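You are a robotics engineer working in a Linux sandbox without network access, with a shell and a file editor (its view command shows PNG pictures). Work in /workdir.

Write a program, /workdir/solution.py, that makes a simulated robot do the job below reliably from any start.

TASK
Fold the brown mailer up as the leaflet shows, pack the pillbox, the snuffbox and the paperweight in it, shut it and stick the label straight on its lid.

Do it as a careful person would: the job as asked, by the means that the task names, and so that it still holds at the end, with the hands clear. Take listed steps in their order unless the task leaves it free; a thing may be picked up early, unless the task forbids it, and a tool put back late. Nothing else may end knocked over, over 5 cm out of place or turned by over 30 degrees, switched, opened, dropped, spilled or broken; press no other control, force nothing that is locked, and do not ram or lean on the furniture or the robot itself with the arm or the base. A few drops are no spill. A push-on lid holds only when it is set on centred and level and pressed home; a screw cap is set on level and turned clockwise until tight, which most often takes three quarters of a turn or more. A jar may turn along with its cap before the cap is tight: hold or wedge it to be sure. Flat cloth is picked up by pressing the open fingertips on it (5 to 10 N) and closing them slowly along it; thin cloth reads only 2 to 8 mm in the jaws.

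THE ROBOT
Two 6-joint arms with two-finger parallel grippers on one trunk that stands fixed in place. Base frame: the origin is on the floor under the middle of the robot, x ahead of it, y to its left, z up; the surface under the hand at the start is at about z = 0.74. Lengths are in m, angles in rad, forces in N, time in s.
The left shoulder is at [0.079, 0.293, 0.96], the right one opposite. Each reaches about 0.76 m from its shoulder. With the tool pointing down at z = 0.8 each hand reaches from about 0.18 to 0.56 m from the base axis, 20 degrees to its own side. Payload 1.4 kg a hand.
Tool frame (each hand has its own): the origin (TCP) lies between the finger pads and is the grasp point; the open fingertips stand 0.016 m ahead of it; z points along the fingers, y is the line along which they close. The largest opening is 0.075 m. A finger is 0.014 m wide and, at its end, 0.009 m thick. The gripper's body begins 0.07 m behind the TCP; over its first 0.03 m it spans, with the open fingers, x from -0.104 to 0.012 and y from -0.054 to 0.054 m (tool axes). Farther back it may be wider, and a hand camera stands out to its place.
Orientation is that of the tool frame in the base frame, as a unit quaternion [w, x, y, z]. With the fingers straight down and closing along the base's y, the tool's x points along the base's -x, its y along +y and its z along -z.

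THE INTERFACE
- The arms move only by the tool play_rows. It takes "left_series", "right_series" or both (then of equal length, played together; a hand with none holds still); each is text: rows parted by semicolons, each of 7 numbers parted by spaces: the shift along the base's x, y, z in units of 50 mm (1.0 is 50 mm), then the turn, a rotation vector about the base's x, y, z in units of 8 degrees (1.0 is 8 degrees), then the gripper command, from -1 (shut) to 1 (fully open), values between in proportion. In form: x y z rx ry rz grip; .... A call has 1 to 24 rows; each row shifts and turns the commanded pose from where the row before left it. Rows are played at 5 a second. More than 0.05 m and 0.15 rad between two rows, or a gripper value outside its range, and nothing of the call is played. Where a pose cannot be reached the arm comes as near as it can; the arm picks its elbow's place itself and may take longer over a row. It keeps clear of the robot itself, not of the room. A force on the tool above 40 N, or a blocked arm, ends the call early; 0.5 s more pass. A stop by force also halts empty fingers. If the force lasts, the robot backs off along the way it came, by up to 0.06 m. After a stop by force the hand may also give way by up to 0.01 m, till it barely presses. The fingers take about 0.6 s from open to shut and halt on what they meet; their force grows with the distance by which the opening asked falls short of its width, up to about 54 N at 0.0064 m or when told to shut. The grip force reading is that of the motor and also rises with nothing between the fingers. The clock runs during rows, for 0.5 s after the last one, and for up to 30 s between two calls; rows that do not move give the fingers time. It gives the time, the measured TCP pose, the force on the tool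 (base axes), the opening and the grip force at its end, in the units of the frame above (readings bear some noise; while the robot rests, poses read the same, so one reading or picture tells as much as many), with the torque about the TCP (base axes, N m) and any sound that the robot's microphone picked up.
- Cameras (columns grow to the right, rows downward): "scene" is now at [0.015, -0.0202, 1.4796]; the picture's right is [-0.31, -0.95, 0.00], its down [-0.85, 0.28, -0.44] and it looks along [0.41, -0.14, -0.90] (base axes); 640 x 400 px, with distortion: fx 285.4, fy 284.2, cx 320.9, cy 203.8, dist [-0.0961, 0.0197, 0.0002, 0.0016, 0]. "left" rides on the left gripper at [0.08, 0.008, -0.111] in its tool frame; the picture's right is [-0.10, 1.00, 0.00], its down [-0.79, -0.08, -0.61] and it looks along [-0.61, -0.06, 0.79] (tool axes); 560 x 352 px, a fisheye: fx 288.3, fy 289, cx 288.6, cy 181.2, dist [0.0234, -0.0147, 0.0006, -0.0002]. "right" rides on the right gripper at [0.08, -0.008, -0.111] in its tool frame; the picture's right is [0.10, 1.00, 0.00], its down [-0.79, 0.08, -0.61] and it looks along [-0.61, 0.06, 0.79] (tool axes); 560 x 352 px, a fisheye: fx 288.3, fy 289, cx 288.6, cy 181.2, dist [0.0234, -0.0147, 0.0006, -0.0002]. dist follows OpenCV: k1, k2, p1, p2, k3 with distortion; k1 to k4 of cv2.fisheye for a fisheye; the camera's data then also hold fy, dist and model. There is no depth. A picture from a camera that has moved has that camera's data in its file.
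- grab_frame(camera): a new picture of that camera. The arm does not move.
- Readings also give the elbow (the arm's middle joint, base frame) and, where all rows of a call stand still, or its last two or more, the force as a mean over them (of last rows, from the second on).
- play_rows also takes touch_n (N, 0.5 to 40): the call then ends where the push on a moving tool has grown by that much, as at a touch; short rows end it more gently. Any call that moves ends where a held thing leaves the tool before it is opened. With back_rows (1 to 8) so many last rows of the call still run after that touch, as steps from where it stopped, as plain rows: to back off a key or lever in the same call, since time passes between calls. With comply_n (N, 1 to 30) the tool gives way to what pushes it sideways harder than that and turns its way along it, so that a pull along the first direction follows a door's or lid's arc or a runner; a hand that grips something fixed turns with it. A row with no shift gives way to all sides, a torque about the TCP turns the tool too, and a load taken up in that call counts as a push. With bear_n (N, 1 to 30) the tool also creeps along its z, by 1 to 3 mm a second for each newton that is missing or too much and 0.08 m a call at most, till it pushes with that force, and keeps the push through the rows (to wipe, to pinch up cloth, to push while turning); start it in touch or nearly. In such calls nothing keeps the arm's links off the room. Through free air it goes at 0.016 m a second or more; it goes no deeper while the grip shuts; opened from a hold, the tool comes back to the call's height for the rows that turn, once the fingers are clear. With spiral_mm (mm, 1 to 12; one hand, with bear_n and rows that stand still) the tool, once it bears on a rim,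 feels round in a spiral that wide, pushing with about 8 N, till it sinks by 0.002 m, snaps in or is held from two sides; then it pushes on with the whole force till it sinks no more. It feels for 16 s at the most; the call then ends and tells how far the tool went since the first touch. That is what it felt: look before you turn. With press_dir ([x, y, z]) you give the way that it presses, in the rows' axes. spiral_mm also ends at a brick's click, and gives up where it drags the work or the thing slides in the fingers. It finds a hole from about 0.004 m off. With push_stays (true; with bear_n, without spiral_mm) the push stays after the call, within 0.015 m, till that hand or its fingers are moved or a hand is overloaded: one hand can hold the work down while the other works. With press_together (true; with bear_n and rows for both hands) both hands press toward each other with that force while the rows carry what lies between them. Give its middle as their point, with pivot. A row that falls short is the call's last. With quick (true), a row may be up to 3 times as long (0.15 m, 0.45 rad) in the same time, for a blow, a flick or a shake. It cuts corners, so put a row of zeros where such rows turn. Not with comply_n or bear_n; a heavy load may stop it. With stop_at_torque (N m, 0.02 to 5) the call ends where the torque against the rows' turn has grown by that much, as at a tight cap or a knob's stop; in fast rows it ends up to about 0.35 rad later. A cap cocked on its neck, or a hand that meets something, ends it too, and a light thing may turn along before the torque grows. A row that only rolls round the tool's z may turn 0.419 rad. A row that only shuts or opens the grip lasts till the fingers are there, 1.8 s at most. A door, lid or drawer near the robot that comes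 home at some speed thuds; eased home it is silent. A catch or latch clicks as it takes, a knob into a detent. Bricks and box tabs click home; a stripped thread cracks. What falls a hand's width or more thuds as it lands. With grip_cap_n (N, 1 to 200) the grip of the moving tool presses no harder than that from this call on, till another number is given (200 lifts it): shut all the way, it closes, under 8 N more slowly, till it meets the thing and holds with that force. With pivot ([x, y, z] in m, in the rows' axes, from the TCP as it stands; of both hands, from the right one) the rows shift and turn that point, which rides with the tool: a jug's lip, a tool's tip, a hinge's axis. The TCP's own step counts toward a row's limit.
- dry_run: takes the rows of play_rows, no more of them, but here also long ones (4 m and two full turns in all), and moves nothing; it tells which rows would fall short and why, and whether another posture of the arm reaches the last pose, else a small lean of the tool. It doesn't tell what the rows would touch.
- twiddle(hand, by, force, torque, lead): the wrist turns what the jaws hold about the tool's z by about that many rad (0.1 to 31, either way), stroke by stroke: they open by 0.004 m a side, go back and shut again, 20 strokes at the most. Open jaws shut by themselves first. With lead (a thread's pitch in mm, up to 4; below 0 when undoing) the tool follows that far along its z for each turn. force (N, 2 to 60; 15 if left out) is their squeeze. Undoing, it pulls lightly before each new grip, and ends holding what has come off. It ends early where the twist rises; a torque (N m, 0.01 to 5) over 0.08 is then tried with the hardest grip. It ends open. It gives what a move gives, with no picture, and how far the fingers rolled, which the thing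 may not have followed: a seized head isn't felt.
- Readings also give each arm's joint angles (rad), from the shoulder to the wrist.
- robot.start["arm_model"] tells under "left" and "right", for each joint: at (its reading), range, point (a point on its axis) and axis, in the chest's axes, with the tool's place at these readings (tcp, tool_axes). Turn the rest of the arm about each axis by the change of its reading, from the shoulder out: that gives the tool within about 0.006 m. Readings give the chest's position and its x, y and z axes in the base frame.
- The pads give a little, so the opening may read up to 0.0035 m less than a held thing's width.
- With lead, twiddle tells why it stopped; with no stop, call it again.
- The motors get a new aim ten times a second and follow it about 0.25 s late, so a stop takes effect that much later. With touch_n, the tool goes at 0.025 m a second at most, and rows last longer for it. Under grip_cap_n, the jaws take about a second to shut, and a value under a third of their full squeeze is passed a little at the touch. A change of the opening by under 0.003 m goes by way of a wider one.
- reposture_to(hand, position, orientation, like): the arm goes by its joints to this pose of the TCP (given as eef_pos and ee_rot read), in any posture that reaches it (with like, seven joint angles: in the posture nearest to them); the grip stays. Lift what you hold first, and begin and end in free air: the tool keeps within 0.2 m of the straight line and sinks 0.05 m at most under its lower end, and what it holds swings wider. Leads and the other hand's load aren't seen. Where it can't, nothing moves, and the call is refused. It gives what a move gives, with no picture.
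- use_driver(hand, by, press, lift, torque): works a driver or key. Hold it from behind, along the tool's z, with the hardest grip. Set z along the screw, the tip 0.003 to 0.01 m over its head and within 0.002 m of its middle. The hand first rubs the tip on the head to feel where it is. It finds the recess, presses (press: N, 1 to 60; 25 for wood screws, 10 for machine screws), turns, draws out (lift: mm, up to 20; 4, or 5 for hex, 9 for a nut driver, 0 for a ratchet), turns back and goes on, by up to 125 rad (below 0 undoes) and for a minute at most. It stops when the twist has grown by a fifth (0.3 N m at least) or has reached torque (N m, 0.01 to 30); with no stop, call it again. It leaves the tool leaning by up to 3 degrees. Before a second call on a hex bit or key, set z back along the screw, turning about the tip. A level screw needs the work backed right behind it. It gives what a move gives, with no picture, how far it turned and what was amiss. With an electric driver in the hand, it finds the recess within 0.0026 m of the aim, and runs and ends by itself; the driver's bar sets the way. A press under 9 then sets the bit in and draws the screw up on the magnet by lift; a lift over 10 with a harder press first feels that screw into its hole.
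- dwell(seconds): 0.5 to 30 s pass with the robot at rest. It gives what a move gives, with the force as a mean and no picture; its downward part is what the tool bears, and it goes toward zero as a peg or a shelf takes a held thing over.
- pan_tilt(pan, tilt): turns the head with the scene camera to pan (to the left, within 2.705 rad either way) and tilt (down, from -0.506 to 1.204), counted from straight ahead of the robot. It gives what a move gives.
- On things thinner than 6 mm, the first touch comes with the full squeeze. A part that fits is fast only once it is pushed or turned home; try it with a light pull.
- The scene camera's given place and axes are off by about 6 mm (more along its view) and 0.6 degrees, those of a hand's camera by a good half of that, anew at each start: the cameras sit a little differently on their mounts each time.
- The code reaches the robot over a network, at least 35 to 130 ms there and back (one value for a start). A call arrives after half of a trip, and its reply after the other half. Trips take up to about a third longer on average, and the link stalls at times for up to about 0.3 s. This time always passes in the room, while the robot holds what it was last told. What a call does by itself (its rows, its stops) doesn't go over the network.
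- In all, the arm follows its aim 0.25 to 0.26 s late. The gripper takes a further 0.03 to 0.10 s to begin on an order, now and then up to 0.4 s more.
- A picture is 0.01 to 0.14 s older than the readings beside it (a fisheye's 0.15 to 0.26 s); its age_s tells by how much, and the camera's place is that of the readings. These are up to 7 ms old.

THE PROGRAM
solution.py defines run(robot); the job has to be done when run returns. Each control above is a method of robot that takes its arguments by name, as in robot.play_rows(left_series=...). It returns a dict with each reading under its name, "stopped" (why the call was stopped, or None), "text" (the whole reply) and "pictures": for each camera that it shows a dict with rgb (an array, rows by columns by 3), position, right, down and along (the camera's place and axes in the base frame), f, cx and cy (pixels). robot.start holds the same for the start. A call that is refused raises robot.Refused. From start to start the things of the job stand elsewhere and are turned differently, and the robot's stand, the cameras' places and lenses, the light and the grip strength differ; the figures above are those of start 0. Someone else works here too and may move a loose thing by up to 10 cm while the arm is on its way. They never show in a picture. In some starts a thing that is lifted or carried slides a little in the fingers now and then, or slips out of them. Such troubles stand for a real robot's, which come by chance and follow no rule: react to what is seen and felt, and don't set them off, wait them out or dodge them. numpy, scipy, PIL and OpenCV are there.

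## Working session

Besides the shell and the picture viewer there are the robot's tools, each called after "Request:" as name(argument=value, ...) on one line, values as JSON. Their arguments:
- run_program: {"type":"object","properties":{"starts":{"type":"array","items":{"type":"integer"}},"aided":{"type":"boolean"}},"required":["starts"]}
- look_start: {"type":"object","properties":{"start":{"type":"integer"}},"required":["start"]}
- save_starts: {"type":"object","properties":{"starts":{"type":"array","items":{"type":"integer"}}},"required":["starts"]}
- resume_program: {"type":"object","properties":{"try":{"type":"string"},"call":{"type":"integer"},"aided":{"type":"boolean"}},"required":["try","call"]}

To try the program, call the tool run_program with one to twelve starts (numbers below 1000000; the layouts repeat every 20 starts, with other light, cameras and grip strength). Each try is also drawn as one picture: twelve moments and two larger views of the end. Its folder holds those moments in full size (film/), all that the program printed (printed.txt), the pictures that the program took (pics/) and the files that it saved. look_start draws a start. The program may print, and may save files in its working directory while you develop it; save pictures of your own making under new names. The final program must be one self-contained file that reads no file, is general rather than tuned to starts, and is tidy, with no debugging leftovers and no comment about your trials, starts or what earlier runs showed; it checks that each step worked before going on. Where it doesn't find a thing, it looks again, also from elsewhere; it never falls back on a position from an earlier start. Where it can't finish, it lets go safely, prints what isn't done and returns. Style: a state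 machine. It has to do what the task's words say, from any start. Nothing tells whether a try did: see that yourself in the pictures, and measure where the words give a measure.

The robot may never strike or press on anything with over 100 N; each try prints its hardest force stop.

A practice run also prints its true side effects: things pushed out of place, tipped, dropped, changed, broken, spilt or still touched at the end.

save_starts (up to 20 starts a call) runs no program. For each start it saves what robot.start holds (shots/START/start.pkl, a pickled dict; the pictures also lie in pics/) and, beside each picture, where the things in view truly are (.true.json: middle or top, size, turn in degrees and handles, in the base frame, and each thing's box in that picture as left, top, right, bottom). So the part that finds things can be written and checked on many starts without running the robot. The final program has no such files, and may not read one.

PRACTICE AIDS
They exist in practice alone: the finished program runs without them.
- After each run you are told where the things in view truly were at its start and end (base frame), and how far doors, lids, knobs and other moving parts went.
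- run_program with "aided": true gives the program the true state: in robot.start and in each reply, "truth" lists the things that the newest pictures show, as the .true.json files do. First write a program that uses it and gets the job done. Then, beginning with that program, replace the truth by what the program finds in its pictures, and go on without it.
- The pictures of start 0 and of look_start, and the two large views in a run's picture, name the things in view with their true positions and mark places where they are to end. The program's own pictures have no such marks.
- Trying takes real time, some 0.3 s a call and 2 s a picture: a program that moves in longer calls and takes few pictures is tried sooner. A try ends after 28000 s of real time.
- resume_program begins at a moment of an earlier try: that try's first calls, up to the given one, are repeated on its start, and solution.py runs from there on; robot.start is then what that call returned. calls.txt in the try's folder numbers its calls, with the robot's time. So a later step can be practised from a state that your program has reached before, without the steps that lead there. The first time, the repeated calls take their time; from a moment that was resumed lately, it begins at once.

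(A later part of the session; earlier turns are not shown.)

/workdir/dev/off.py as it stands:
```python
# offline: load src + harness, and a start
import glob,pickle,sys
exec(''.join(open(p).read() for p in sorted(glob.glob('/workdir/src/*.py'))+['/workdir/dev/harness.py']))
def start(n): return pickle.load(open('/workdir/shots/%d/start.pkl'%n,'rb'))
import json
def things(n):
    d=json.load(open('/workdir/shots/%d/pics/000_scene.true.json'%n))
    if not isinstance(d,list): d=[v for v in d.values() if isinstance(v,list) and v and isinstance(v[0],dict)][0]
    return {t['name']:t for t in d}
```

```bash
cd /workdir; cat src/f_walls.py src/g_sides.py src/h_lid.py
```

```text
# ------------------------------------------------- front and back walls

class Flap:
    """A flap in a Side's terms. Unfolded, it runs from the point `hinge` in the direction `out`; it folds towards `up`."""

    def __init__(self, hinge, out, radius, up=EZ, along=EY):
        self.hinge, self.out, self.radius = np.array(hinge, float), np.array(out, float), radius
        self.up, self.along = up, along

    def radial(self, angle):
        return self.out * cosd(angle) + self.up * sind(angle)

    def point(self, angle, radius=None, behind=0.0):
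        """A point on the flap, by default on its edge, or a little behind its outer face."""
        return self.hinge + (radius or self.radius) * self.radial(angle) - behind * self.radial(angle + 90)

    def push(self, angle, bend, bite=0.0):
        """A force from its parts round the hinge and towards it."""
        return bend * self.radial(angle + 90) - bite * self.radial(angle)


def ear_flap(wall, angle):
    """The ear of the front or back wall, with that wall at this angle."""
    way = 1 if wall == 'back' else -1
    wall = Flap((way * WALL_U, EAR_V, CARD / 2), way * EX, 55)
    return Flap(wall.hinge, EY, 48, wall.radial(angle + 90), wall.radial(angle))


def lift_edge(rig, side, flap, att, bite, bend, top, rest=0.0, roll=15, slant=0.0):
    """Push on a flap's cut edge with the side of a fingertip, carry the edge up by friction, and let it back."""
    att = np.array(att, float)
    foot = flap.point(rest) * (1, 1, 0) + side.reach(att, -flap.out) * flap.out + (side.reach(att, -EZ) - 1) * EZ
    stroke(rig, side.hand, [side.leg(foot + 8 * flap.out + 10 * EZ, att), side.leg(foot + 5 * flap.out, att, -1.5 * EZ),
                            side.leg(foot - 2 * flap.out, att, -3 * flap.out - 1.5 * EZ),
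                            side.leg(foot, att, slant * EY - 0.85 * bite * flap.out - 1.5 * EZ)], 0.04)
    offset = side.local(rig.tip(side.hand).p) - flap.point(rest)
    print('  start', offset)
    angles = np.r_[rest + np.array([0, 4, 8, 13]), np.linspace(rest + 20, top, int((top - rest) / 10))]
    legs = []
    for angle in angles:
        share = min((angle - rest) / 16, 1)
        push = flap.push(angle, bend * share, bite) + slant * cosd(angle) * EY
        legs.append(side.leg(flap.point(angle) + offset, att + np.r_[0, flap.out[:2]] * roll * share, push))
    stroke(rig, side.hand, legs)
    print('  top', side.local(rig.tip(side.hand).p), globals()['angles'](rig))
    back = np.linspace(top, 0.45 * top, 4)
    legs = [side.leg(flap.point(angle) + offset + k * 4 * flap.out, att) for k, angle in enumerate(back)]
    stroke(rig, side.hand, legs + [side.leg(flap.point(back[-1]) + offset + 28 * flap.out, att)], 0.1)


def press_over(rig, side, flap, way, rest, top, hold):
    """Hook a fingertip behind a raised flap, press the flap over to `top`, hold it there and let it back.

    The way gives, at some angles of the flap, the tip's (radius, distance behind the flap) and the hand's attitude.
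    """
    def leg(angle, push=True, clear=0.0, wide=0.0):
        radius, behind, w, moment, bite, *att = (np.interp(angle, list(way), part) for part in zip(*way.values()))
        force = moment / (radius * MM) * np.clip((angle - rest) / 35, 0, 1)
        return side.leg(flap.point(angle, radius + wide, behind) + w * flap.along - clear * unit(flap.radial(angle + 90) * (1, 1, 0)), att, flap.push(angle, force, bite * force + 0.7) * push)

    def drawn(pose):
        return pose * Pose((0, 0, -0.06))

    first = leg(rest, False, 14, 6).pose
    rows = rig.swing(side.hand, drawn(first), 0)
    rig.play({side.hand: rows + rig.line(side.hand, [first], after=rows[-1])})
    stroke(rig, side.hand, [leg(angle) for angle in np.linspace(rest, top, 2 + int((top - rest) / 10))])
    print('  top', side.local(rig.tip(side.hand).p), side.local(rig.aimed(side.hand).p), angles(rig))
    rig.robot.dwell(seconds=hold)
    legs = [leg(angle, False) for angle in np.linspace(top - 10, 100, 4)] + [leg(88, False, 3), leg(78, False, 8)]
    stroke(rig, side.hand, legs + [drawn(legs[-1].pose)], 0.1)


BACK_WAY = {10: (150, 17, 86, 0.33, 0.3, -70, 0, 30, 0),
            36: (137, 37, 84, 0.33, 0.3, -70, 0, 30, 0),
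            60: (122, 30, 82, 0.33, 0.3, -70, 0, 30, 0),
            90: (105, 15, 76, 0.33, 0.6, -70, 6, 30, 0),
            108: (78, 9, 70, 0.33, 0.9, -70, 16, 32, 0),
            122: (56, 7, 66, 0.34, 0.9, -70, 16, 28, 0),
            135: (54, 6, 66, 0.38, 0.5, -70, 10, 20, 0),
            155: (54, 5, 66, 0.62, 0.3, -70, 0, 12, 0)}
FRONT_WAY = {44: (47, 15, -78, 0.33, 0.3, 70, 0, 41, -9),
             70: (41, 10, -78, 0.33, 0.3, 70, 0, 41, -12),
             90: (39, 7, -78, 0.33, 0.3, 70, 0, 41, -15),
             132: (41, 6, -78, 0.38, 0.3, 70, 0, 41, -9),
             155: (42, 5, -78, 0.6, 0.2, 70, 0, 41, -6)}


def pinch_up_front(rig, box, back):
    """Tip the blank back by its lid, pinch the raised front wall and bend it up against the table."""
    tipper, pincher = Side(box, 'left'), Side(box, 'right')
    lid, att = Flap((WALL_U, 35, 1.4), EX, 118), (80, -38, 20)
    tips = [tipper.leg(lid.point(back - a, behind=-1.4 - tipper.reach(att, EX)), att) for a in (-10, 0, 8, 16, 23.5)]
    lean, gap, wall = 42, 50, Flap((-WALL_U, 65, 1.4), -EX, 16)
    jaws, across = (90, 0, 15, -lean), np.array([cosd(lean), 0, sind(lean)]) * gap / 2
    under = wall.point(90 - lean)
    before = under + (-52, 0, 8)
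    rows = rig.swing('right', pincher.pose(before + across + (10, 20, 70), jaws), gap * MM)
    rig.play({'right': rows + rig.line('right', [pincher.leg(before + across, jaws)], after=rows[-1])})
    aside = tips[0].pose.shifted(tipper.vector((-15, 130, 20)) * MM)
    rows = rig.swing('left', aside, 0)
    rig.play({'left': rows + rig.line('left', tips[:1], 0.12, after=rows[-1])})
    rig.move('left', tips[1:], 0.04); st(rig,box,'tipped')
    rig.move('right', [pincher.leg(under + across, jaws)], 0.04); st(rig,box,'under')

    def leg(angle, bend=1.0):
        return Leg(pincher.pose(wall.point(angle), jaws[:3] + (angle - 90,)), None,
                   pincher.wrench(-3.5 * bend * EZ, wall.hinge + 103 * EX - wall.point(angle)))

    rig.move('left', tips[-2:-1], 0.04)
    rig.move('right', [pincher.leg(under + across / 2, jaws, gap=gap / 2), leg(90 - lean)._replace(gap=0)], 0.02); st(rig,box,'pinched')
    rig.move('left', tips[-3::-1] + [aside], 0.12); rig.play({'left': rig.swing('left', PARK['left'])})
    rig.move('right', [leg(a) for a in (52, 60, 70, 80, 92)], 0.04, 25); st(rig,box,'up')
    rig.robot.dwell(seconds=3)
    rig.move('right', [leg(80, 0.5), leg(65, 0), leg(55, 0)], 0.04, 25); st(rig,box,'back')
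    rig.grip('right', 0.02)
    rig.move('right', [pincher.pose(wall.point(55, 75) + 10 * EZ, jaws[:3] + (-35,))], 0.08); st(rig,box,'off')


# ------------------------------------------------------ ears and side walls

EAR_WAY = {'front': {-20: (42, 9, 8, 0.07, 0.5, -75, -20, 15, 0),
                     20: (41, 9, 9, 0.07, 0.7, -75, -20, 17, 0),
                     45: (39, 9, 10, 0.07, 0.6, -75, -18, 20, 0),
                     90: (37, 6, 12, 0.08, 0.3, -75, -5, 22, 0),
                     125: (35, 8, 14, 0.08, 0.2, -80, 4, 26, 0),
                     160: (35, 9, 14, 0.09, 0.2, -80, 6, 27, 0)},
           'back': {-20: (42, 22, 13, 0.06, 0.5, -40, -28, 37, 0),
                    0: (40, 18, 13, 0.06, 0.5, -40, -28, 35, 0),
                    45: (37, 8, 13, 0.06, 0.4, -42, -35, 34, 0),
                    90: (35, 7, 14, 0.07, 0.2, -55, -38, 25, 0),
                    125: (35, 8, 15, 0.08, 0.2, -68, -36, 10, 0),
                    150: (35, 8, 15, 0.08, 0.2, -70, -36, 5, 0)}}


def fold_ears(rig, box, hand, state):
    """Sweep one side's two ears far into the box, so that they spring back to square."""
    side = Side(box, hand)
    hold_down(rig, Side(box, OTHER[hand]), (-3, 180, 3), tilted(108, 10), 18, 50)
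    for wall in ('back', 'front'):
        scene(box,(hand+' back ear',hand+' front ear'),**state)
        press_over(rig, side, ear_flap(wall, state[wall]), EAR_WAY[wall], state.get(f'{hand} {wall} ear', 0), 142, 5); st(rig,box,'ear')
        state[f'{hand} {wall} ear']=90; scene(box,**state)
        rig.move(hand, [side.pose((-40, 190, 130), (-30, -10, 25))], 0.15)
    rig.play({OTHER[hand]: let_up(rig, OTHER[hand], 0.09 * EZ)})


SIDE_U, ROLL_REACH = 3, 28
SIDE_FLAP = Flap((SIDE_U, OUTER_V, CARD / 2), EY, TIP_V + 2 - OUTER_V)
CREASE = [(3, 0, 5.3, -3), (8, 0.3, 5.3, -8), (14, 1, 5.3, -14), (21, 2.5, 5.3, -20), (29, 3.3, 5.3, -22), (34, 3.5, 5.3, -20)]
RAISE = [(7, 0.5, 3.5, 8), (12, 1, 4, 9), (18, 2, 4, 11), (25, 3, 3.5, 13), (33, 4, 2.8, 16), (42, 5, 2, 19), (52, 6, 1.2, 22),
         (64, 7, 0.6, 24), (76, 8, 0.4, 26), (88, 9, 0.4, 26), (100, 10, 0.4, 26)]
ROLL = [(22, 32, 29, 30, None, 0, 0), (45, 34, 31, 32, None, 0.5, 0), (65, 38, 33, 34, None, 1.5, 0), (82, 42, 34, 36, 12, 1.8, 0.6),
        (92, 52, 35, 36, 24, 2.5, 2), (92, 76, 35, 30, 8, 2.5, 5), (92, 95, 36, 22, 0, 2.5, 6), (92, 120, 37, 12, -1, 2.5, 5.5),
        (92, 145, 37, 4, -1, 2, 3), (92, 160, 37, 1, -1, 2, 2)]


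def hold_floor(rig, box, hand):
    return hold_down(rig, Side(box, hand), (-1, 39, 3), (96, -15, 29), 16, 0, 90)


def leave_floor(rig, side):
    legs = [Leg(None, push=NO_PUSH), side.pose((-1, 55, 35), (96, -15, 32)), side.pose((-10, 95, 100), (96, -15, 36)), side.pose((-20, 190, 150), (70, -10, 25))]
    rig.move(side.hand, legs, 0.15)


def crease_side(rig, side):
    """Lift a flat side strip by its cut edge, so that it keeps a kink and its edge stays off the table."""
    att, down = (0, -23, 0), -1.2 * EZ
    foot = SIDE_FLAP.point(0) * (1, 1, 0) + side.reach(att, -EY) * EY + (side.reach(att, -EZ) - 0.3) * EZ
    rig.play({side.hand: rig.swing(side.hand, side.pose(foot + (0, 15, 60), att), 0)})
    legs = [side.leg(foot + (0, 7, 10), att), side.leg(foot + 3 * EY, att, down), side.leg(foot - 2 * EY, att, down - 3 * EY)]
    stroke(rig, side.hand, legs + [side.leg(foot - EY, att, down + (rub, -4.5, 0)) for rub in (3, -3, 0)], 0.04)
    offset = side.local(rig.tip(side.hand).p) - SIDE_FLAP.point(0); print('  start',offset)
    legs = [side.leg(SIDE_FLAP.point(angle, SIDE_FLAP.radius - short) + offset, (0, -23, lean),
                     SIDE_FLAP.push(angle, 1.6 * min(1, angle / 20), bite)) for angle, short, bite, lean in CREASE]
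    stroke(rig, side.hand, legs); st(rig,side.box,'creased')
    rig.robot.dwell(seconds=1.5)
    stroke(rig, side.hand, [legs[3]._replace(push=NO_PUSH), side.pose(SIDE_FLAP.point(12) + 16 * EY, att)], 0.08); st(rig,side.box,'rest')


def raise_side(rig, side):
    """Carry a side strip's kinked edge up on a fingertip till the wall nearly stands, and let it spring back."""
    att = (0, -20, 8)
    foot = SIDE_FLAP.point(0) + (side.reach(att, -EY) - 3) * EY + 5 * EZ
    rig.play({side.hand: rig.swing(side.hand, side.pose(foot + (0, 22, 35), att), 0)})
    stroke(rig, side.hand, [side.leg(foot + (0, 12, 3), att), side.leg(foot, att, -3.5 * EY)], 0.06)
    offset = side.local(rig.tip(side.hand).p) - SIDE_FLAP.point(RAISE[0][0]); print('  start',offset)
    legs = [side.leg(SIDE_FLAP.point(angle, SIDE_FLAP.radius - short) + offset * (1, 1, 1 - angle / 130), (0, -20 - max(0, angle - 46) / 5, lean),
                     SIDE_FLAP.push(angle, 1.6 * min(1, (angle - 5) / 14), bite)) for angle, short, bite, lean in RAISE]
    stroke(rig, side.hand, legs); st(rig,side.box,'top')
    rig.robot.dwell(seconds=2)
    stroke(rig, side.hand, [leg._replace(push=NO_PUSH) for leg in legs[-2:-7:-1]] + [legs[-6].pose.shifted(side.vector((0, 8, -5)) * MM)], 0.1); st(rig,side.box,'rest')


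def strip_point(outer, bend, reach, behind=0.0):
    """A point by a side wall's inner panel, `reach` from its hinge, with the wall folded by these angles."""
    strip = Flap((SIDE_U, OUTER_V, CARD / 2), EY, TOP_V - OUTER_V)
    hinge = strip.point(outer) + (INNER_V - TOP_V) * strip.radial(outer + min(0.8 * bend, 92))
    return hinge + reach * strip.radial(outer + bend) - behind * strip.radial(outer + bend + 90)


def roll_leg(side, outer, bend, back, lean, clear, inward, down):
    """The inner fingertip on the inner panel's back, the other one `clear` of the upright wall, or shut."""
    axes = side.box.R @ about(EX, -side.sign * lean) @ attitude(0, back, 180)
    point = strip_point(outer, bend, ROLL_REACH, 4.8)
    gap = 0 if clear is None else max(0, (OUTER_V + CARD / 2 + clear - point[1]) / cosd(lean) - 3.3)
    shift = axes[:, 1] * side.sign * (gap / 2 + 3.3) + 3 * axes[:, 2]
    return Leg(Pose(side.pose(point, (0, 0, 0)).p + shift * MM, axes), gap * MM, side.wrench((0.4 * down, -inward, -down)))


def roll_side(rig, side):
    """Roll a raised side strip over the ears and squeeze its tab along the floor into the slot."""
    legs = [roll_leg(side, *key) for key in ROLL]
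    stroke(rig, side.hand, legs[:8]); st(rig,side.box,'over')
    rig.robot.dwell(seconds=4)
    stroke(rig, side.hand, legs[8:]); st(rig,side.box,'down')


def lock_side(rig, side):
    """Squeeze a rolled wall, and rock the hand so that the inner finger drives the tab down. Tells whether it clicked."""
    def leg(lean, down=0.0, twist=0.0, gap=0, z=26):
        leg = side.leg((SIDE_U, EAR_V + 0.5, z), (0, -35, lean), (0.2 * down, 0, -down), gap)
        return leg._replace(push=leg.push + np.r_[0, 0, 0, side.box.R @ EX * side.sign * twist])

    clicks, other = rig.clicks, Side(side.box, OTHER[side.hand])
    rig.move(side.hand, [leg(0)])
    rig.grip(side.hand, 0); st(rig,side.box,'hard')
    if rig.row[other.hand].push.any():
        leave_floor(rig, other)
    for lean, twist in ((-3, 1.0), (-7, 1.6), (-12, 1.6), (-17, 1.6)):
        if rig.clicks == clicks:
            rig.move(side.hand, [leg(lean, 10, twist)]); st(rig,side.box,'rock')
    locked = rig.clicks > clicks
    gap = 22 if locked else 70
    rig.grip(side.hand, 0.016); st(rig,side.box,'open')
    rig.move(side.hand, [leg(0, gap=gap, z=30)])
    rig.move(side.hand, [side.leg((SIDE_U - 25, EAR_V, 100), (0, -33, 0))], 0.1); st(rig,side.box,'out')
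    return locked


def nudge_walls(rig, side, back):
    """Push the front wall and pull the back wall upright, where the friction in their creases keeps them."""
    att = (0, -20, 15)
    front = np.array([-WALL_U - CARD / 2 - side.reach(att, EX), 60, 46])
    rows = rig.swing(side.hand, side.pose(front + (-25, 10, 45), att), 0)
    rows += rig.line(side.hand, [side.leg(front - 20 * EX, att)], after=rows[-1])
    rig.play({side.hand: rows})
    stroke(rig, side.hand, [side.leg(front + 2 * EX, att, 3 * EX)], 0.03); st(rig,side.box,'front')
    stroke(rig, side.hand, [side.leg(front - 12 * EX, att)], 0.02)
    hook, wing = (-10, -15, 42), Flap((WALL_U, 116, CARD / 2), EX, 108)
    behind, out = wing.point(back, behind=22), 42 * EY
    legs = [side.pose(front + (-25, 30, 45), att), side.pose((0, 165, 125), hook), side.pose(behind + out, hook), side.pose(behind, hook)]
    rig.move(side.hand, legs, 0.15); st(rig,side.box,'behind')
    stroke(rig, side.hand, [side.leg(wing.point(98, behind=7), hook, -0.7 * EX)], 0.05); st(rig,side.box,'back')
    stroke(rig, side.hand, [side.leg(wing.point(84, behind=12), hook)], 0.025)
    rig.move(side.hand, [side.pose(wing.point(84, behind=12) + out, hook), side.pose((3, 220, 90), (0, -20, 20))], 0.15); st(rig,side.box,'nudged')


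# ------------------------------------------------------------------ the lid

LID_HEIGHT, LID_LENGTH = LID_U - WALL_U + CARD / 2, TUCK_U - LID_U
WING_WAY = {0: (37, 11, 112, 0.06, 0.3, -10, -10, 45, 0),
            45: (35, 8, 112, 0.06, 0.3, -10, -25, 42, 0),
            90: (34, 7, 112, 0.06, 0.2, -10, -35, 35, 0),
            130: (34, 7, 112, 0.06, 0.2, -10, -42, 20, 0),
            185: (34, 7, 112, 0.07, 0.1, -10, -45, 8, 0)}
SHUT = [(0, 44, 0, 18), (4, 57, 3, 18), (12, 72, 6, 20), (25, 90, 7.5, 26), (42, 104, 7.5, 36), (54, 113, 7.5, 44), (62, 115, 7.5, 48),
        (68, 113, 7.5, 50), (74, 108, 7, 50)]


def hold_wall(rig, box, hand):
    """Hold the box down by the top of a side wall, near the front."""
    return hold_down(rig, Side(box, hand), (-36, 96, 58), (30, -8, 38), 15, 0, 45)


def fold_wing(rig, side, back):
    wall = Flap((WALL_U, WING_V, CARD / 2), EX, 55)
    press_over(rig, side, Flap(wall.hinge, EY, 46, wall.radial(back + 90), wall.radial(back)), WING_WAY, 0, 178, 5)


def fold_tuck(rig, side, back):
    """Pinch the tuck down to its hinge and bend it forwards."""
    hinge = Flap((WALL_U, 55, CARD / 2), EX, TUCK_U - WALL_U).point(back)
    tuck, first = Flap(hinge, EZ, 4, -EX), back - 90

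    def leg(angle, gap, radius=4, give=0.0):
        return side.leg(tuck.point(angle, radius) + give * EX, (90, 0, 22 - angle / 4.2, -angle), gap=gap)

    start = leg(first + 8, 44, 66)
    rows = rig.swing(side.hand, start.pose.shifted(side.vector((-20, 40, 10)) * MM), start.gap)
    rig.play({side.hand: rows + rig.line(side.hand, [start, leg(first + 8, 44)], after=rows[-1])})
    rig.move(side.hand, [leg(first + 4, 0)], 0.02); rig.grip(side.hand, 0); st(rig,side.box,'pinched')
    rig.move(side.hand, [leg(angle, 0, give=angle / 8) for angle in (20, 40, 60, 80)], spin=30); st(rig,side.box,'bent')
    rig.robot.dwell(seconds=4)
    rig.move(side.hand, [leg(60, 0, give=3), leg(45, 0)], spin=30)
    rig.grip(side.hand, 0.03)
    rig.move(side.hand, [leg(45, 30, 70)]); st(rig,side.box,'off')


def tuck_flap(lid):
    """The tuck, with the lid at this angle from the upright."""
    flap = Flap((WALL_U + 2, 0, LID_HEIGHT), EZ, LID_LENGTH, -EX)
    return Flap(flap.point(lid), flap.radial(lid), 50, flap.radial(lid + 90))


def shut_leg(side, lid, tuck, force, lean, clear=0.0):
    flap, att = tuck_flap(lid), (25, -lean, 20)
    behind = CARD / 2 + side.reach(att, flap.radial(tuck + 90)) + clear
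    return side.leg(flap.point(tuck, 26, behind), att, flap.push(tuck, force, -0.15 * force * (tuck > 95)))


def shut_lid(rig, side):
    """Steer the tuck in behind the front wall with a fingertip, then press the lid home."""
    first = shut_leg(side, *SHUT[0], 22).pose
    rows = rig.swing(side.hand, first.shifted(side.vector((-15, 10, 15)) * MM), 0)
    rig.play({side.hand: rows + rig.line(side.hand, [first], after=rows[-1])})
    for key in SHUT:
        scene(side.box,('tuck',),**{**STATE,'lid':key[0],'tuck':key[1]})
        stroke(rig, side.hand, [shut_leg(side, *key)]); st(rig,side.box,key[:2])
    away = shut_leg(side, *SHUT[-1][:2], 0, 45, 14).pose.shifted(0.007 * EZ); away = Leg(away, None, NO_PUSH)
    stroke(rig, side.hand, [away], 0.05); st(rig,side.box,'released')
    att = (0, -25, 12)
    rig.move(side.hand, [side.pose((-65, 0, 115), att), side.pose((-32, 0, 112), att)], 0.12); st(rig,side.box,'above')
    stroke(rig, side.hand, [side.leg((-34, 0, 75), att, -2 * EZ), side.leg((-36, 0, 57), att, -4 * EZ), side.leg((-36, 0, 56), att, -10 * EZ)], 0.04); st(rig,side.box,'pressed')
    rig.robot.dwell(seconds=5)
    rig.play({side.hand: let_up(rig, side.hand, 0.06 * EZ)}); st(rig,side.box,'let up')
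```

```bash
cd /workdir; cat dev/harness.py dev/e2.py dev/t2.py dev/dry.py dev/fake.py dev/opt.py; cat runs/070_start16/printed.txt | head -40; cat runs/070_start16/calls.txt | tail -40 | cut -c1-250
```

```text
# ---- DEV HARNESS
import pickle, os, time, traceback
np.set_printoptions(linewidth=200, suppress=True, precision=1)
class Spy:
    def __init__(s, robot, n=0): s.r=robot; s.start=robot.start; s.Refused=robot.Refused; s.n=n; s.truth={}
    def __getattr__(s, name):
        def call(**k):
            s.n+=1
            r=getattr(s.r,name)(**k)
            if r.get('truth') and name!='dry_run': s.truth={t['name'].replace('brown mailer ',''):t for t in r['truth']}
            if name=='play_rows':
                ex=[l for l in r['text'].split('\n') if not l.startswith(('left_','right_','clock','chest','head','left joints','right joints','stops so far'))]
                if ex or r['stopped']: print('   [call %d]'%s.n,r['stopped'],ex)
            return r
        return call
def checkpoint(rig, name, **kw):
    robot=rig.robot; rig.robot=None
    rig.reply={k:v for k,v in rig.reply.items() if k!='pictures'}
    pickle.dump(dict(rig=rig.__dict__|{'row':{h:tuple(r) for h,r in rig.row.items()},'arms':{h:a.__dict__|{'sightings':[]} for h,a in rig.arms.items()}},n=robot.n,kw=kw),open(name+'.pkl','wb'))
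    rig.robot=robot; print('CHECKPOINT',name,'call',robot.n)
def restore(robot, path):
    d=pickle.load(open(path,'rb')); rig=Rig.__new__(Rig); rig.__dict__.update(d['rig'])
    for h in HANDS:
        a=Arm.__new__(Arm); a.__dict__.update(rig.arms[h]); rig.arms[h]=a
    if hasattr(rig,'aim'):
        rig.row={h:(rig.aim[h],rig.gap[h],NO_PUSH) for h in HANDS}; rig.command=rig.__dict__.pop('aim'); rig.heading={h:np.zeros(6) for h in HANDS}
    rig.row={h:Row(r[0],r[1],np.r_[r[2],0,0,0][:6]) for h,r in rig.row.items()}
    rig.clicks=0; rig.robot=Spy(robot,d['n']); return rig,d['kw']
def _mkpose(p,R): return Pose(p,R)
import sys, types
_m=types.ModuleType('devmod'); _m._mkpose=_mkpose; _mkpose.__module__='devmod'; sys.modules['devmod']=_m
Pose.__reduce__=lambda s:(_mkpose,(s.p,s.R))
SHORT={'right':'R','left':'L','outer':'o','inner':'i','wall':'','top':'t','front':'F','back':'B','ear':'e','lid':'lid','wing':'w','tuck':'tuck','flap':''}
def angles(rig):
    T=rig.robot.truth
    s=' '.join('%s=%d'%(''.join(SHORT.get(w,w) for w in n.split()),t['now']) for n,t in sorted(T.items()) if 'now' in t and abs(t['now'])>=1)
    m=T.get('brown mailer')
    return s+(' | box %s %d t%d'%((np.array(m['centre'])*1000).astype(int),m['yaw']+90,m['tilt']) if m else '')
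def truebox(rig):
    m=rig.robot.truth['brown mailer']; return Pose.level(m['centre'][0],m['centre'][1],m['yaw']+90)
def report(rig,box,tag,hands=HANDS):
    print(tag,*['%s %s F%s'%(h[0],box.local(rig.tip(h).p)*1000,np.array(rig.reply[h+'_wrist_force'])@box.R) for h in hands],'|',angles(rig))
def BP(box,u,v,z,yaw=0,lean=0,towards=0):
    return box*Pose(np.array([u,v,z])*MM,attitude(yaw,lean,towards))
def rep(rig,box,tag,hands=HANDS,look=False):
    if look: rig.look('scene')
    print(tag,*['%s %s d%s F%s'%(h[0],box.local(rig.tip(h).p)*1000,(rig.aimed(h).p-rig.tip(h).p)@box.R*1000,np.array(rig.reply[h+'_wrist_force'])@box.R) for h in hands],'|',angles(rig))
LOG=[]
def klog(rig):
    for h in HANDS:
        q=rig.joints(h); tip,pts,ax=rig.arms[h].chain(q); tcp=(tip*TIP.inverse()).p
        tau=np.cross(ax,tcp-pts)@np.array(rig.reply[h+'_wrist_force'])+ax@np.array(rig.reply[h+'_torque'])
        LOG.append((h,rig.command[h]-q,tau,rig.heading[h].copy(),q))
    pickle.dump(LOG,open('klog.pkl','wb'))
def FP(box,u,v,z,yaw,lean,towards,y):
    "pose that puts the point (0,y,0) of the tip frame at u,v,z"
    return BP(box,u,v,z,yaw,lean,towards)*Pose((0,-y*MM,0))
def lag(rig,h):
    a=rig.arms[h]; s=a.read_pose(rig.joints(h)).step_to(a.read_pose(rig.command[h])); return 'lag %d mm %d deg'%(np.linalg.norm(s[:3])*1000,np.degrees(np.linalg.norm(s[3:])))
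def st(rig,box,tag):
    print(tag,*['%s %s'%(h[0],Side(box,h).local(rig.tip(h).p).round()) for h in HANDS],'|',angles(rig))
def park(rig):
    rig.play({h:rig.swing(h,PARK[h]) for h in HANDS}); rig.look('scene')
def scene(box,touch=(),**a):
    if 'SCENE' in globals():
        a={k.replace('_',' '):v for k,v in a.items()}; TOUCH[0]=touch
        SCENE[0]=Scene(box,a)
def side_look(rig,box,hand='right'):
    if 'SCENE' in globals(): return
    S=Side(box,hand); rig.play({hand:rig.swing(hand,S.pose((10,250,150),(-90,0,0)))}); rig.look(hand); st(rig,box,'side'); rig.play({hand:rig.swing(hand,PARK[hand])})
def stepwise(box,on=True):
    "make stroke() play leg by leg, printing"
    G=globals(); G.setdefault('_stroke',G['stroke'])
    def s(rig,hand,legs,*a,**k):
        for leg in legs:
            ok=_stroke(rig,hand,[leg],*a,**k); S=Side(box,hand)
            print('   aim',S.local(rig.aimed(hand).p).round(),'is',S.local(rig.tip(hand).p).round(),angles(rig))
        return ok
    G['stroke']=s if on else _stroke
STATE={'back':88,'front':86}
def run(robot):
    rig,kw=restore(robot,'/workdir/runs/069_start16/p10left.pkl'); box=kw['box']; state=STATE
    for h in HANDS: state.update({h+' back ear':90,h+' front ear':90,h+' outer':90,h+' top':90,h+' inner':90})
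    for hand in ('left','right'):
        o=OTHER[hand]; scene(box,(o+' top',o+' outer',o+' inner',o+' front ear',hand+' wing'),**state); side=Side(box,hand)
        hold_wall(rig,box,o); st(rig,box,'held')
        fold_wing(rig,side,87); st(rig,box,'wing')
        state[hand+' wing']=98
        if hand=='left':
            rig.play({o:let_up(rig,o,Side(box,o).vector((-10,40,50))*MM)}); park(rig)
    scene(box,('left top','left outer','left inner','tuck'),**state)
    fold_tuck(rig,side,87); state['tuck']=48; scene(box,('left top','left outer','left inner','tuck'),**state)
    checkpoint(rig,'p12',box=box)
    shut_lid(rig,side)
    rig.play({o:let_up(rig,o,Side(box,o).vector((-10,40,50))*MM)}); park(rig); rig.robot.dwell(seconds=10); rig.look('scene'); st(rig,box,'end')
    checkpoint(rig,'p13',box=truebox(rig))
exec(open('/workdir/dev/off.py').read())
class R: start=None; Refused=None
for p in sys.argv[1:]:
    rig,kw=restore(R,p)
    for h in HANDS:
        a=rig.arms[h]; print(p,h,a.read_pose(rig.joints(h)).step_to(a.read_pose(rig.command[h]))*1000, (rig.command[h]-rig.joints(h))*1000)
print(rig.reply['text'])
# run a probe offline, printing margins: python3 dev/dry.py dev/e2.py
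import sys
exec(open('/workdir/dev/fake.py').read())
_restore=restore
def restore(robot,path):
    f=Fake(); rig,kw=_restore(f,path); f.rig=rig; watch(rig); rig.look=lambda c:None; globals()['truebox']=lambda r:kw['box']; return rig,kw
def checkpoint(*a,**k): pass
exec(open(sys.argv[1]).read()); run(None)
exec(open('/workdir/dev/geo.py').read())
class Fake:
    "offline robot: follows commands exactly"
    Refused=Exception
    def __init__(s): s.start=S0; s.rig=None; s.verbose=False
    def play_rows(s,**k):
        if s.verbose:
            for a,b in k.items(): print(a); print(np.array([[float(x) for x in r.split()] for r in b.split(';')])*[50,50,50,8,8,8,1])
        r=dict(s.rig.reply); r['stopped']=None; r['text']=''
        for h in HANDS:
            q=s.rig.row[h].joints; T=s.rig.arms[h].read_pose(q)*TIP.inverse(); x,y,z,w=Rotation.from_matrix(T.R).as_quat()
            r[h+'_eef_pos']=T.p; r[h+'_ee_rot']=[w,x,y,z]; r[h+'_joint angles']=np.insert(q,2,0); r[h+'_finger_gap']=s.rig.row[h].gap
        return r
    def dwell(s,**k): return s.rig.reply
def fake(path):
    f=Fake(); rig,kw=restore(f,path); f.rig=rig; return rig,kw,f
def blockm(hand,q,gap):
    pose=ARMS[hand].read_pose(q); L=links(hand,q)
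    return min(min((block_d(T.apply(p.pts)).min()*1000-20,n) for n,T,p in hand_pieces(pose,gap)),((block_d(L[7:,:3])-L[7:,3]).min()*1000-20,'link'))
SCENE=[None]; TOUCH=[()]
def watch(rig,every=2):
    "print worst margins of each play"
    orig=rig.play
    def play(rows,**k):
        n=max(len(r) for r in rows.values()); R={h:(rows[h]+[rows[h][-1]]*n)[:n] if h in rows else [rig.row[h]]*n for h in HANDS}
        W={}
        def note(k,v,i):
            if k not in W or v[0]<W[k][0]: W[k]=(v[0],'%s@%d/%d'%(v[1],i,n))
        for i in sorted(set(list(range(0,n,every))+[n-1])):
            C={}
            for h in HANDS:
                r=R[h][i]; tip,P,A=rig.arms[h].chain(r.joints); d=np.c_[np.cross(A,tip.p-P),A]@r.push/JOINT_STIFFNESS; C[h]=r.joints+d/max(1,np.abs(d).max()/MOST_LEAD)
            for h in rows:
                r=R[h][i]; lim=rig.arms[h].limits; m=np.minimum(C[h]-lim[:,0],lim[:,1]-C[h])
                note(h[0]+'.lim',(np.degrees(m.min()),'j%d'%(m.argmin()+1)),i); note(h[0]+'.block',blockm(h,C[h],r.gap),i)
                o=OTHER[h]; sc=SCENE[0](i/max(n-1,1)) if callable(SCENE[0]) else SCENE[0] or Scene(Pose.level(2,0,0),{})
                c,_=clear(h,rig.arms[h].true_pose(r.joints),r.gap,sc,TOUCH[0],r.joints)
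                note(h[0]+'.table',c['table'],i)
                if SCENE[0]: note(h[0]+'.card',c['card'],i)
            c,_=clear('left',ARMS['left'].read_pose(C['left']),R['left'][i].gap,Scene(Pose.level(2,0,0),{}),(),C['left'],('right',ARMS['right'].read_pose(C['right']),R['right'][i].gap,C['right']))
            note('other',c['other'],i)
            l,r=R['left'][i],R['right'][i]; c,_=clear('left',rig.arms['left'].true_pose(l.joints),l.gap,Scene(Pose.level(2,0,0),{}),(),l.joints,('right',rig.arms['right'].true_pose(r.joints),r.gap,r.joints)); note('real',(c['other'][0]+15,c['other'][1]),i)
        import inspect; print('%-16s'%'<'.join(f.function[:9] for f in inspect.stack()[1:3]),fmt({k:v for k,v in W.items() if v[0]<(12 if 'lim' in k or 'card' in k else 25)}))
        return orig(rows,**k)
    rig.play=play
Spy.__getattr__=lambda s,name:getattr(s.r,name)
EMPTY=Scene(Pose.level(2,0,0),{})
def cmdq(h,leg,q=None):
    q=ARMS[h].solve(leg.pose,ARMS[h].home if q is None else q,true=False)[0]; tip,P,A=ARMS[h].chain(q)
    return q,q+np.c_[np.cross(A,tip.p-P),A]@(NO_PUSH if leg.push is None else leg.push)/JOINT_STIFFNESS
def pair(l,r):
    "real and commanded clearance of two legs (left, right)"
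    (ql,cl),(qr,cr)=cmdq('left',l),cmdq('right',r); gl,gr=l.gap or 0,r.gap or 0
    f=lambda a,b:clear('left',ARMS['left'].read_pose(a),gl,EMPTY,(),a,('right',ARMS['right'].read_pose(b),gr,b))[0]['other'][0]+15
    return f(ql,qr),f(cl,cr)
def solo(h,leg,sc,touch=()):
    q,c=cmdq(h,leg); o,_=clear(h,leg.pose,leg.gap or 0,sc,touch,q); o['block']=blockm(h,c,leg.gap or 0); return o
exec(open('/workdir/dev/fake.py').read())
NEED=dict(reach=8,card=7,table=10,block=8,lag=0,real=16,cmd=10)
def margins(states):
    "states: list of (scene, {hand:(leg,touch)}) -> worst margins beyond NEED"
    W={}
    def note(k,v,i,tag=''):
        m=v-NEED[k.split('.')[-1]]
        if k not in W or m<W[k][0]: W[k]=(m,v,'%s@%d'%(tag,i))
    cache={}
    for i,(sc,hs) in enumerate(states):
        Q={}
        for h,(leg,touch) in hs.items():
            if id(leg) not in cache: cache[id(leg)]=cmdq(h,leg)
            q,c=Q[h]=cache[id(leg)]; g=leg.gap or 0
            o,_=clear(h,leg.pose,g,sc,touch,q); o['block']=blockm(h,c,g)
            lim=ARMS[h].limits; m=np.minimum(c-lim[:,0],lim[:,1]-c); o['reach']=min(o['reach'],(np.degrees(m.min()),'c%d'%(m.argmin()+1)))
            for k,v in o.items(): note(h[0]+'.'+k,v[0],i,v[1])
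            note(h[0]+'.lag',(12.6-np.degrees(np.abs(c-q).max()))*4,i)
        if len(hs)==2:
            gl,gr=hs['left'][0].gap or 0,hs['right'][0].gap or 0
            f=lambda a,b:clear('left',ARMS['left'].read_pose(a),gl,EMPTY,(),a,('right',ARMS['right'].read_pose(b),gr,b))[0]['other']
            for k,n in ((0,'real'),(1,'cmd')):
                o=f(Q['left'][k],Q['right'][k]); note(n,o[0]+15,i,o[1])
    return W
def show(W,below=15): return ' '.join('%s %d(%s)'%(k,v[1],v[2]) for k,v in sorted(W.items(),key=lambda kv:kv[1][0]) if v[0]<below)
def optimise(make,x0,sig,lo=None,hi=None,n=150,cost=lambda x:0,seed=0):
    rng=np.random.default_rng(seed); x0=np.array(x0,float); sig=np.array(sig,float)
    def score(x):
        W=margins(make(x)); m=np.array([v[0] for v in W.values()]); return -4*np.log(np.exp(-np.clip(m,-200,40)/4).sum())-cost(x),W
    best,(bs,bW)=x0,score(x0); s=1.0
    for k in range(n):
        x=best+s*sig*rng.standard_normal(len(sig))*(rng.random(len(sig))<0.6)
        if lo is not None: x=np.clip(x,lo,hi)
        v,W=score(x)
        if v>bs: best,bs,bW=x,v,W; s=min(s*1.3,1.5)
        else: s=max(s*0.96,0.25)
    print('best %.1f'%bs,best.round(),show(bW)); return best
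held l [-176.  407.  237.] r [-1. 79. 71.] | B=87 F=86 RBe=89 RFe=89 Ri=94 Rlidw=1 Ro=89 Rt=84 | box [416  10 741] 1 t0
  top [ 66.3  66.8 131.8] [ 49.2  53.3 113.7] B=87 F=86 Llidw=1 lid=2 RBe=89 RFe=89 Ri=94 Ro=89 Rt=84 | box [405 -48 745] 11 t4
wing l [  2. 154. 161.] r [-4. 80. 69.] | B=87 F=86 Llidw=1 lid=2 RBe=89 RFe=89 Ri=94 Rlidw=1 Ro=89 Rt=84 | box [403 -49 741] 16 t0
held l [-67. 130.  26.] r [-84. 359. 281.] | B=87 F=86 LBe=89 LFe=89 Li=93 Llidw=1 Lo=89 Lt=85 lid=1 | box [406 -50 741] 18 t0
  top [123.3  13.6 172. ] [ 49.2  53.3 113.7] B=87 LBe=89 LFe=89 Li=93 Lo=89 Lt=85 lid=3 Rlidw=1 | box [384 -35 741] 17 t0
wing l [-71. 131.  24.] r [ 64. 102. 204.] | LBe=89 LFe=89 Li=93 Lo=89 Lt=85 lid=2 Rlidw=1 Rt=84 | box [379 -46 741] 11 t0
pinched l [-71. 131.  24.] r [126.   5. 213.] | F=86 LBe=89 LFe=89 Li=93 Lo=89 Lt=85 lid=2 Rlidw=1 | box [379 -46 741] 11 t0
bent l [-71. 131.  24.] r [132.  13. 266.] | B=87 F=86 LBe=89 LFe=89 Li=93 Lo=89 Lt=85 lid=2 | box [380 -46 748] 11 t8
off l [-71. 131.  24.] r [ 74.   5. 257.] | B=87 F=86 LBe=89 LFe=89 Li=93 Lo=89 Lt=85 lid=2 | box [379 -45 741] 11 t0
CHECKPOINT p12 call 262
   [call 263] None ["right hand out of reach, approached as far as the arm can: row 14 (row 14: the arm can't take that pose from this posture; short by 0.007 m and 0.0 rad)"]
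(0, 44) l [-71. 131.  24.] r [100. -42. 230.] | B=87 F=86 LBe=89 LFe=89 Li=93 Lo=89 Lt=85 lid=2 | box [379 -45 741] 11 t0
(4, 57) l [-68. 132.  24.] r [ 71. -33. 209.] | B=87 F=86 LBe=89 LFe=89 Li=93 Lo=89 Lt=85 lid=2 | box [379 -45 741] 11 t0
(12, 72) l [-68. 131.  24.] r [ 48. -26. 185.] | B=87 LBe=89 LFe=89 Li=93 Lo=89 Lt=85 lid=2 Rlidw=1 | box [379 -45 741] 11 t0
(25, 90) l [-75. 132.  23.] r [ 50. -26. 177.] | B=87 LBe=89 LFe=89 Li=93 Lo=89 Lt=85 lid=4 Rlidw=1 | box [379 -45 741] 11 t0
(42, 104) l [-81. 132.  23.] r [ 49. -33. 177.] | B=87 LBe=89 LFe=89 Li=93 Lo=89 Lt=85 lid=8 Rlidw=1 tuck=1 | box [379 -45 741] 12 t0
(54, 113) l [-84. 132.  22.] r [ 54. -39. 183.] | B=88 LBe=89 LFe=89 Li=93 Lo=89 Lt=85 lid=9 Rlidw=1 tuck=2 | box [378 -46 741] 12 t0
(62, 115) l [-85. 132.  22.] r [ 55. -43. 190.] | B=88 LBe=89 LFe=89 Li=93 Lo=89 Lt=85 lid=8 Rlidw=1 tuck=2 | box [378 -45 744] 12 t1
(68, 113) l [-85. 132.  22.] r [ 56. -47. 195.] | B=88 F=86 LBe=89 LFe=89 Li=93 Lo=89 Lt=85 lid=8 tuck=2 | box [378 -45 745] 11 t2
(74, 108) l [-85. 132.  22.] r [ 54. -51. 197.] | B=88 F=86 LBe=89 LFe=89 Li=93 Lo=89 Lt=85 lid=8 tuck=2 | box [378 -45 747] 11 t4
released l [-74. 131.  23.] r [ 11. -54. 163.] | B=91 F=86 LBe=89 LFe=89 Li=93 Lo=89 Lt=85 lid=22 tuck=5 | box [375 -40 741] 11 t0
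above l [-73. 131.  23.] r [ 27. -39. 166.] | B=91 LBe=89 LFe=89 Li=93 Lo=89 Lt=85 lid=9 Rlidw=1 tuck=1 | box [369 -41 741] 14 t0
pressed l [-73. 131.  23.] r [-6. -7. 76.] | B=91 F=86 LBe=89 LFe=89 Li=93 Lo=89 Lt=85 lid=9 tuck=1 | box [318 -67 741] 12 t0
let up l [-73. 131.  24.] r [ 22. -41. 167.] | B=91 LBe=89 LFe=89 Li=93 Lo=89 Lt=85 lid=9 Rlidw=1 tuck=1 | box [318 -67 741] 12 t0
end l [-177.  405.  237.] r [-91. 362. 284.] | F=86 lid=9 RBe=89 RFe=89 Ri=94 Rlidw=1 Ro=89 Rt=84 tuck=1 | box [318 -67 741] 12 t0
CHECKPOINT p13 call 282
243 571.6 s play_rows
244 576.3 s play_rows
245 581.9 s dwell
246 584.5 s play_rows
247 586.5 s play_rows
248 589.4 s play_rows
249 589.5 s grab_frame
250 594.4 s play_rows
251 598.0 s play_rows
252 602.7 s play_rows
253 608.3 s dwell
254 611.1 s play_rows
255 616.3 s play_rows
256 617.1 s play_rows
257 617.9 s play_rows
258 621.8 s play_rows
259 626.4 s dwell
260 628.5 s play_rows
261 629.5 s play_rows
262 631.1 s play_rows
263 634.6 s play_rows
264 635.8 s play_rows
265 636.8 s play_rows
266 637.8 s play_rows
267 639.2 s play_rows
268 640.4 s play_rows
269 641.4 s play_rows
270 642.4 s play_rows
271 643.2 s play_rows
272 644.0 s play_rows
273 645.1 s play_rows
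274 647.1 s play_rows
275 649.7 s play_rows
276 655.3 s dwell
277 657.1 s play_rows
278 659.2 s play_rows
279 663.0 s play_rows
280 663.1 s grab_frame
281 673.7 s dwell
282 673.8 s grab_frame
```

```bash
cd /workdir; python3 dev/t2.py runs/069_start16/p10right.pkl runs/069_start16/p10left.pkl; cat runs/069_start16/printed.txt | cut -c1-330; cat runs/069_start16/calls.txt | tail -50 | tr '\n' ' '; ls runs/069_start16
```

```text
runs/069_start16/p10right.pkl left [-1.4  0.6  3.   5.4 -4.4  2.5] [-2.6 -9.5 -3.8  7.1  3.1 -0.2]
runs/069_start16/p10right.pkl right [ 1.   0.1  4.1  2.5 -3.3 -0.6] [ -0.7   1.9 -18.6  14.8  -3.6  -0.2]
runs/069_start16/p10left.pkl left [ 0.4 -1.6  2.5 -3.6 -6.6  2.4] [ 1.8 -5.  -6.4  6.9 -6.   4.3]
runs/069_start16/p10left.pkl right [ 0.1 -1.8  5.6 -4.5  3.1 -6.4] [ -3.6   4.6 -25.8  22.    5.4   2.9]
clock: 563.6
left_eef_pos: [0.2443, 0.4052, 0.9876]
left_ee_rot: [0.006, 0.011, 1.0, -0.003]
left_wrist_force: [0.4, 0.2, -0.1]
left_torque: [0.05, -0.03, 0.03]
left_finger_gap: 0.0216
left_grip_force: 0.1
left_joint angles: [-0.436, -0.089, 0.0, 1.878, 1.344, 1.559, -0.457]
left_elbow: [0.0575, 0.3001, 1.2229]
right_eef_pos: [0.2386, -0.3967, 0.9846]
right_ee_rot: [-0.001, 0.023, 1.0, 0.018]
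right_wrist_force: [-0.5, -0.2, 0.4]
right_torque: [-0.01, -0.02, -0.02]
right_finger_gap: 0.0
right_grip_force: 41.8
right_joint angles: [-0.44, -0.094, 0.0, 1.897, 1.354, 1.539, -0.394]
right_elbow: [0.059, -0.2959, 1.2227]
left joints allow a turn about the tool's z of: [1.571, -2.793]
right joints allow a turn about the tool's z of: [2.618, -1.745]
chest position: [0.0001, -0.0001, 0.96]
chest axes: [[1.0, 0.0, 0.0], [0.0, 1.0, 0.0], [0.0, 0.0, 1.0]]
head pan, tilt: [-0.072, 1.094]
over l [-6. 43.  0.] r [ 6. 83. 38.] | B=88 F=86 LBe=88 LFe=93 RBe=90 RFe=92 Ri=28 Rlidw=1 Ro=90 Rt=97 | box [399  -2 741] 0 t0
down l [-6. 44.  0.] r [ 6. 88. 32.] | B=88 F=86 LBe=88 LFe=93 RBe=89 RFe=90 Ri=59 Rlidw=1 Ro=90 Rt=98 | box [399  -2 741] 0 t0
hard l [-5. 44.  0.] r [ 7. 92. 32.] | B=88 F=86 LBe=88 LFe=93 RBe=93 RFe=92 Ri=82 Rlidw=1 Ro=90 Rt=81 | box [399  -2 741] 0 t0
rock l [-20. 190. 150.] r [ 8. 92. 31.] | B=88 F=85 Li=-1 lid=2 RBe=90 RFe=90 Ri=107 Rlidw=1 Ro=90 Rt=72 | box [403   4 741] 0 t0
rock l [-20. 190. 150.] r [ 9. 93. 31.] | B=88 F=85 Li=-1 lid=2 RBe=90 RFe=90 Ri=101 Rlidw=1 Ro=90 Rt=79 | box [405   5 741] -1 t0
   [call 210] None ['heard: click']
rock l [-20. 190. 150.] r [ 9. 92. 31.] | B=88 F=85 Li=-1 lid=2 RBe=90 RFe=90 Ri=100 Rlidw=1 Ro=90 Rt=80 | box [407   6 741] -2 t0
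open l [-20. 190. 150.] r [-11. 116.  14.] | B=88 F=85 Li=-1 lid=2 RBe=90 RFe=90 Ri=95 Rlidw=1 Ro=90 Rt=84 | box [399 -17 743] -5 t1
out l [-20. 190. 150.] r [-25.  94.  97.] | B=88 F=85 lid=2 RBe=89 RFe=89 Ri=94 Rlidw=1 Ro=89 Rt=84 | box [402  -9 741] -4 t0
True
CHECKPOINT p10right call 215
  start [-0.7  6.8 -0.6]
creased l [  3. 189.  60.] r [-5. 39.  1.] | B=88 F=85 Li=13 Lo=8 Lt=46 RBe=89 RFe=89 Ri=94 Ro=89 Rt=84 | box [403  -8 741] -4 t0
rest l [  4. 230.  25.] r [-4. 40.  1.] | B=88 F=85 Li=1 Lt=22 RBe=89 RFe=89 Ri=94 Ro=89 Rt=84 | box [403  -8 741] -4 t0
  start [ 0.9  1.3 -8. ]
top l [  3.  80. 104.] r [-4. 40.  1.] | B=88 F=85 Li=6 Lt=35 RBe=89 RFe=89 Ri=94 Ro=89 Rt=84 | box [403  -8 741] -4 t0
rest l [  5. 192.  66.] r [-3. 41.  1.] | B=88 F=85 Li=1 Lo=43 Lt=22 RBe=89 RFe=89 Ri=94 Ro=89 Rt=84 | box [403  -8 741] -4 t0
over l [ 7. 84. 38.] r [-5. 39.  1.] | LBe=90 LFe=92 Li=27 Lo=90 Lt=97 RBe=89 RFe=89 Ri=94 Ro=89 Rt=84 | box [403  -8 741] -4 t0
down l [ 8. 90. 34.] r [-3. 41.  1.] | LBe=89 LFe=90 Li=59 Lo=90 Lt=98 RBe=89 RFe=89 Ri=94 Ro=89 Rt=84 | box [404  -8 741] -4 t0
hard l [ 9. 94. 33.] r [-4. 40.  1.] | LBe=90 LFe=90 Li=86 Lo=90 Lt=79 RBe=89 RFe=89 Ri=94 Ro=89 Rt=84 | box [404  -8 741] -4 t0
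rock l [ 9. 94. 32.] r [-22. 191. 148.] | B=88 F=86 LBe=90 LFe=90 Li=107 Lo=90 Lt=73 lid=2 Rlidw=1 | box [405 -13 741] -4 t0
rock l [ 9. 96. 32.] r [-22. 191. 148.] | B=88 F=86 LBe=90 LFe=90 Li=101 Lo=90 Lt=79 lid=2 Rlidw=1 | box [405 -13 741] -4 t0
   [call 236] None ['heard: click']
rock l [ 9. 95. 31.] r [-22. 191. 148.] | B=88 F=86 LBe=90 LFe=90 Li=99 Lo=90 Lt=80 lid=2 Rlidw=1 | box [407 -14 741] -3 t0
open l [-13. 115.  10.] r [-22. 191. 148.] | B=88 F=86 LBe=90 LFe=90 Li=97 Lo=90 Lt=83 lid=2 Rlidw=1 | box [403   5 742] 0 t0
out l [-23.  96.  99.] r [-21. 191. 148.] | F=86 LBe=89 LFe=89 Li=96 Lo=89 Lt=83 lid=2 Rlidw=1 | box [406  -3 741] -2 t0
True
CHECKPOINT p10left call 241
192 458.2 s play_rows 193 459.8 s play_rows 194 461.9 s play_rows 195 463.7 s play_rows 196 464.7 s play_rows 197 466.5 s play_rows 198 469.2 s play_rows 199 472.0 s play_rows 200 474.6 s dwell 201 477.4 s play_rows 202 482.2 s play_rows 203 486.8 s dwell 204 488.6 s play_rows 205 489.9 s play_rows 206 490.7 s play_rows 207 494.3 s play_rows 208 495.5 s play_rows 209 496.3 s play_rows 210 497.1 s play_rows 211 498.1 s play_rows 212 500.0 s play_rows 213 501.4 s play_rows 214 504.6 s play_rows 215 504.7 s grab_frame 216 510.2 s play_rows 217 511.2 s play_rows 218 513.9 s play_rows 219 517.4 s play_rows 220 519.9 s play_rows 221 522.0 s dwell 222 523.6 s play_rows 223 524.6 s play_rows 224 526.2 s play_rows 225 531.0 s play_rows 226 533.5 s dwell 227 536.2 s play_rows 228 541.0 s play_rows 229 545.6 s dwell 230 546.8 s play_rows 231 548.2 s play_rows 232 549.0 s play_rows 233 552.7 s play_rows 234 553.9 s play_rows 235 554.7 s play_rows 236 555.5 s play_rows 237 556.5 s play_rows 238 558.9 s play_rows 239 560.3 s play_rows 240 563.6 s play_rows 241 563.6 s grab_frame calls.txt
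film
film.png
p10left.pkl
p10right.pkl
pics
printed.txt
solution.py
```

```bash
cd /workdir; ls runs/070_start16 runs/070_start16/film; head -8 runs/070_start16/calls.txt; grep -n "^24[0-3] " runs/070_start16/calls.txt; python3 dev/dry.py dev/e2.py | head -30 | cut -c1-220
```

```text
runs/070_start16:
calls.txt
film
film.png
p12.pkl
p13.pkl
pics
printed.txt
solution.py

runs/070_start16/film:
00_475s.png
01_500s.png
02_531s.png
03_560s.png
04_563s.png
05_589s.png
06_589s.png
07_622s.png
08_655s.png
09_663s.png
10_674s.png
11_674s.png
1 2.2 s play_rows
2 2.3 s grab_frame
3 6.0 s play_rows
4 6.8 s play_rows
5 6.8 s grab_frame
6 9.3 s play_rows
7 10.1 s play_rows
8 10.2 s grab_frame
240:240 563.2 s play_rows
241:241 563.2 s grab_frame
242:242 567.9 s play_rows
243:243 571.6 s play_rows
hold_down<hold_wall r.card 7(tip/front@16/20)
held l [-180.  397.  230.] r [-36.  96.  58.] | 
press_ove<fold_wing 
stroke<press_ove l.card 0(tip/lid@19/20) r.card 7(tip/front@0/20)
  top [ 49.2  53.3 113.7] [ 49.2  53.3 113.7] 
stroke<press_ove l.card 6(tip/lid@0/10) r.card 7(tip/front@0/10)
wing l [ -3. 143. 154.] r [-36.  96.  58.] | 
run<<module>     r.card 7(tip/front@0/7)
park<run         l.lim 10(j4@10/11) r.lim 9(j4@10/11)
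hold_down<hold_wall l.card 7(tip/front@16/21)
held l [-36.  96.  58.] r [-152.  403.  230.] | 
press_ove<fold_wing 
stroke<press_ove r.card 0(tip/lid@19/20) l.card 7(tip/front@0/20)
  top [ 49.2  53.3 113.7] [ 49.2  53.3 113.7] 
stroke<press_ove r.card 6(tip/lid@0/10) l.card 7(tip/front@0/10)
wing l [-36.  96.  58.] r [ -3. 143. 154.] | 
fold_tuck<run    
move<fold_tuck   r.card 0(tip/lid@0/1)
grip<fold_tuck   r.card 0(tip/lid@0/1)
pinched l [-36.  96.  58.] r [ 60.  55. 160.] | 
move<fold_tuck   r.card -4(tip/lid@14/16) other 17(body@15/16)
bent l [-36.  96.  58.] r [ 66.  55. 156.] | 
move<fold_tuck   r.card -4(tip/lid@2/7) other 20(body@0/7)
grip<fold_tuck   r.card 2(finger/tuck@0/1)
move<fold_tuck   r.card 10(finger/tuck@0/5)
off l [-36.  96.  58.] r [ 10.  55. 205.] | 
shut_lid<run     
stroke<shut_lid  r.card 5(finger/tuck@1/2) l.card -1(tip/left top@0/2)
(0, 44) l [-36.  96.  58.] r [ 40.  -0. 179.] | 
stroke<shut_lid  r.card 8(finger/tuck@1/2) l.card -1(tip/left top@0/2)
```

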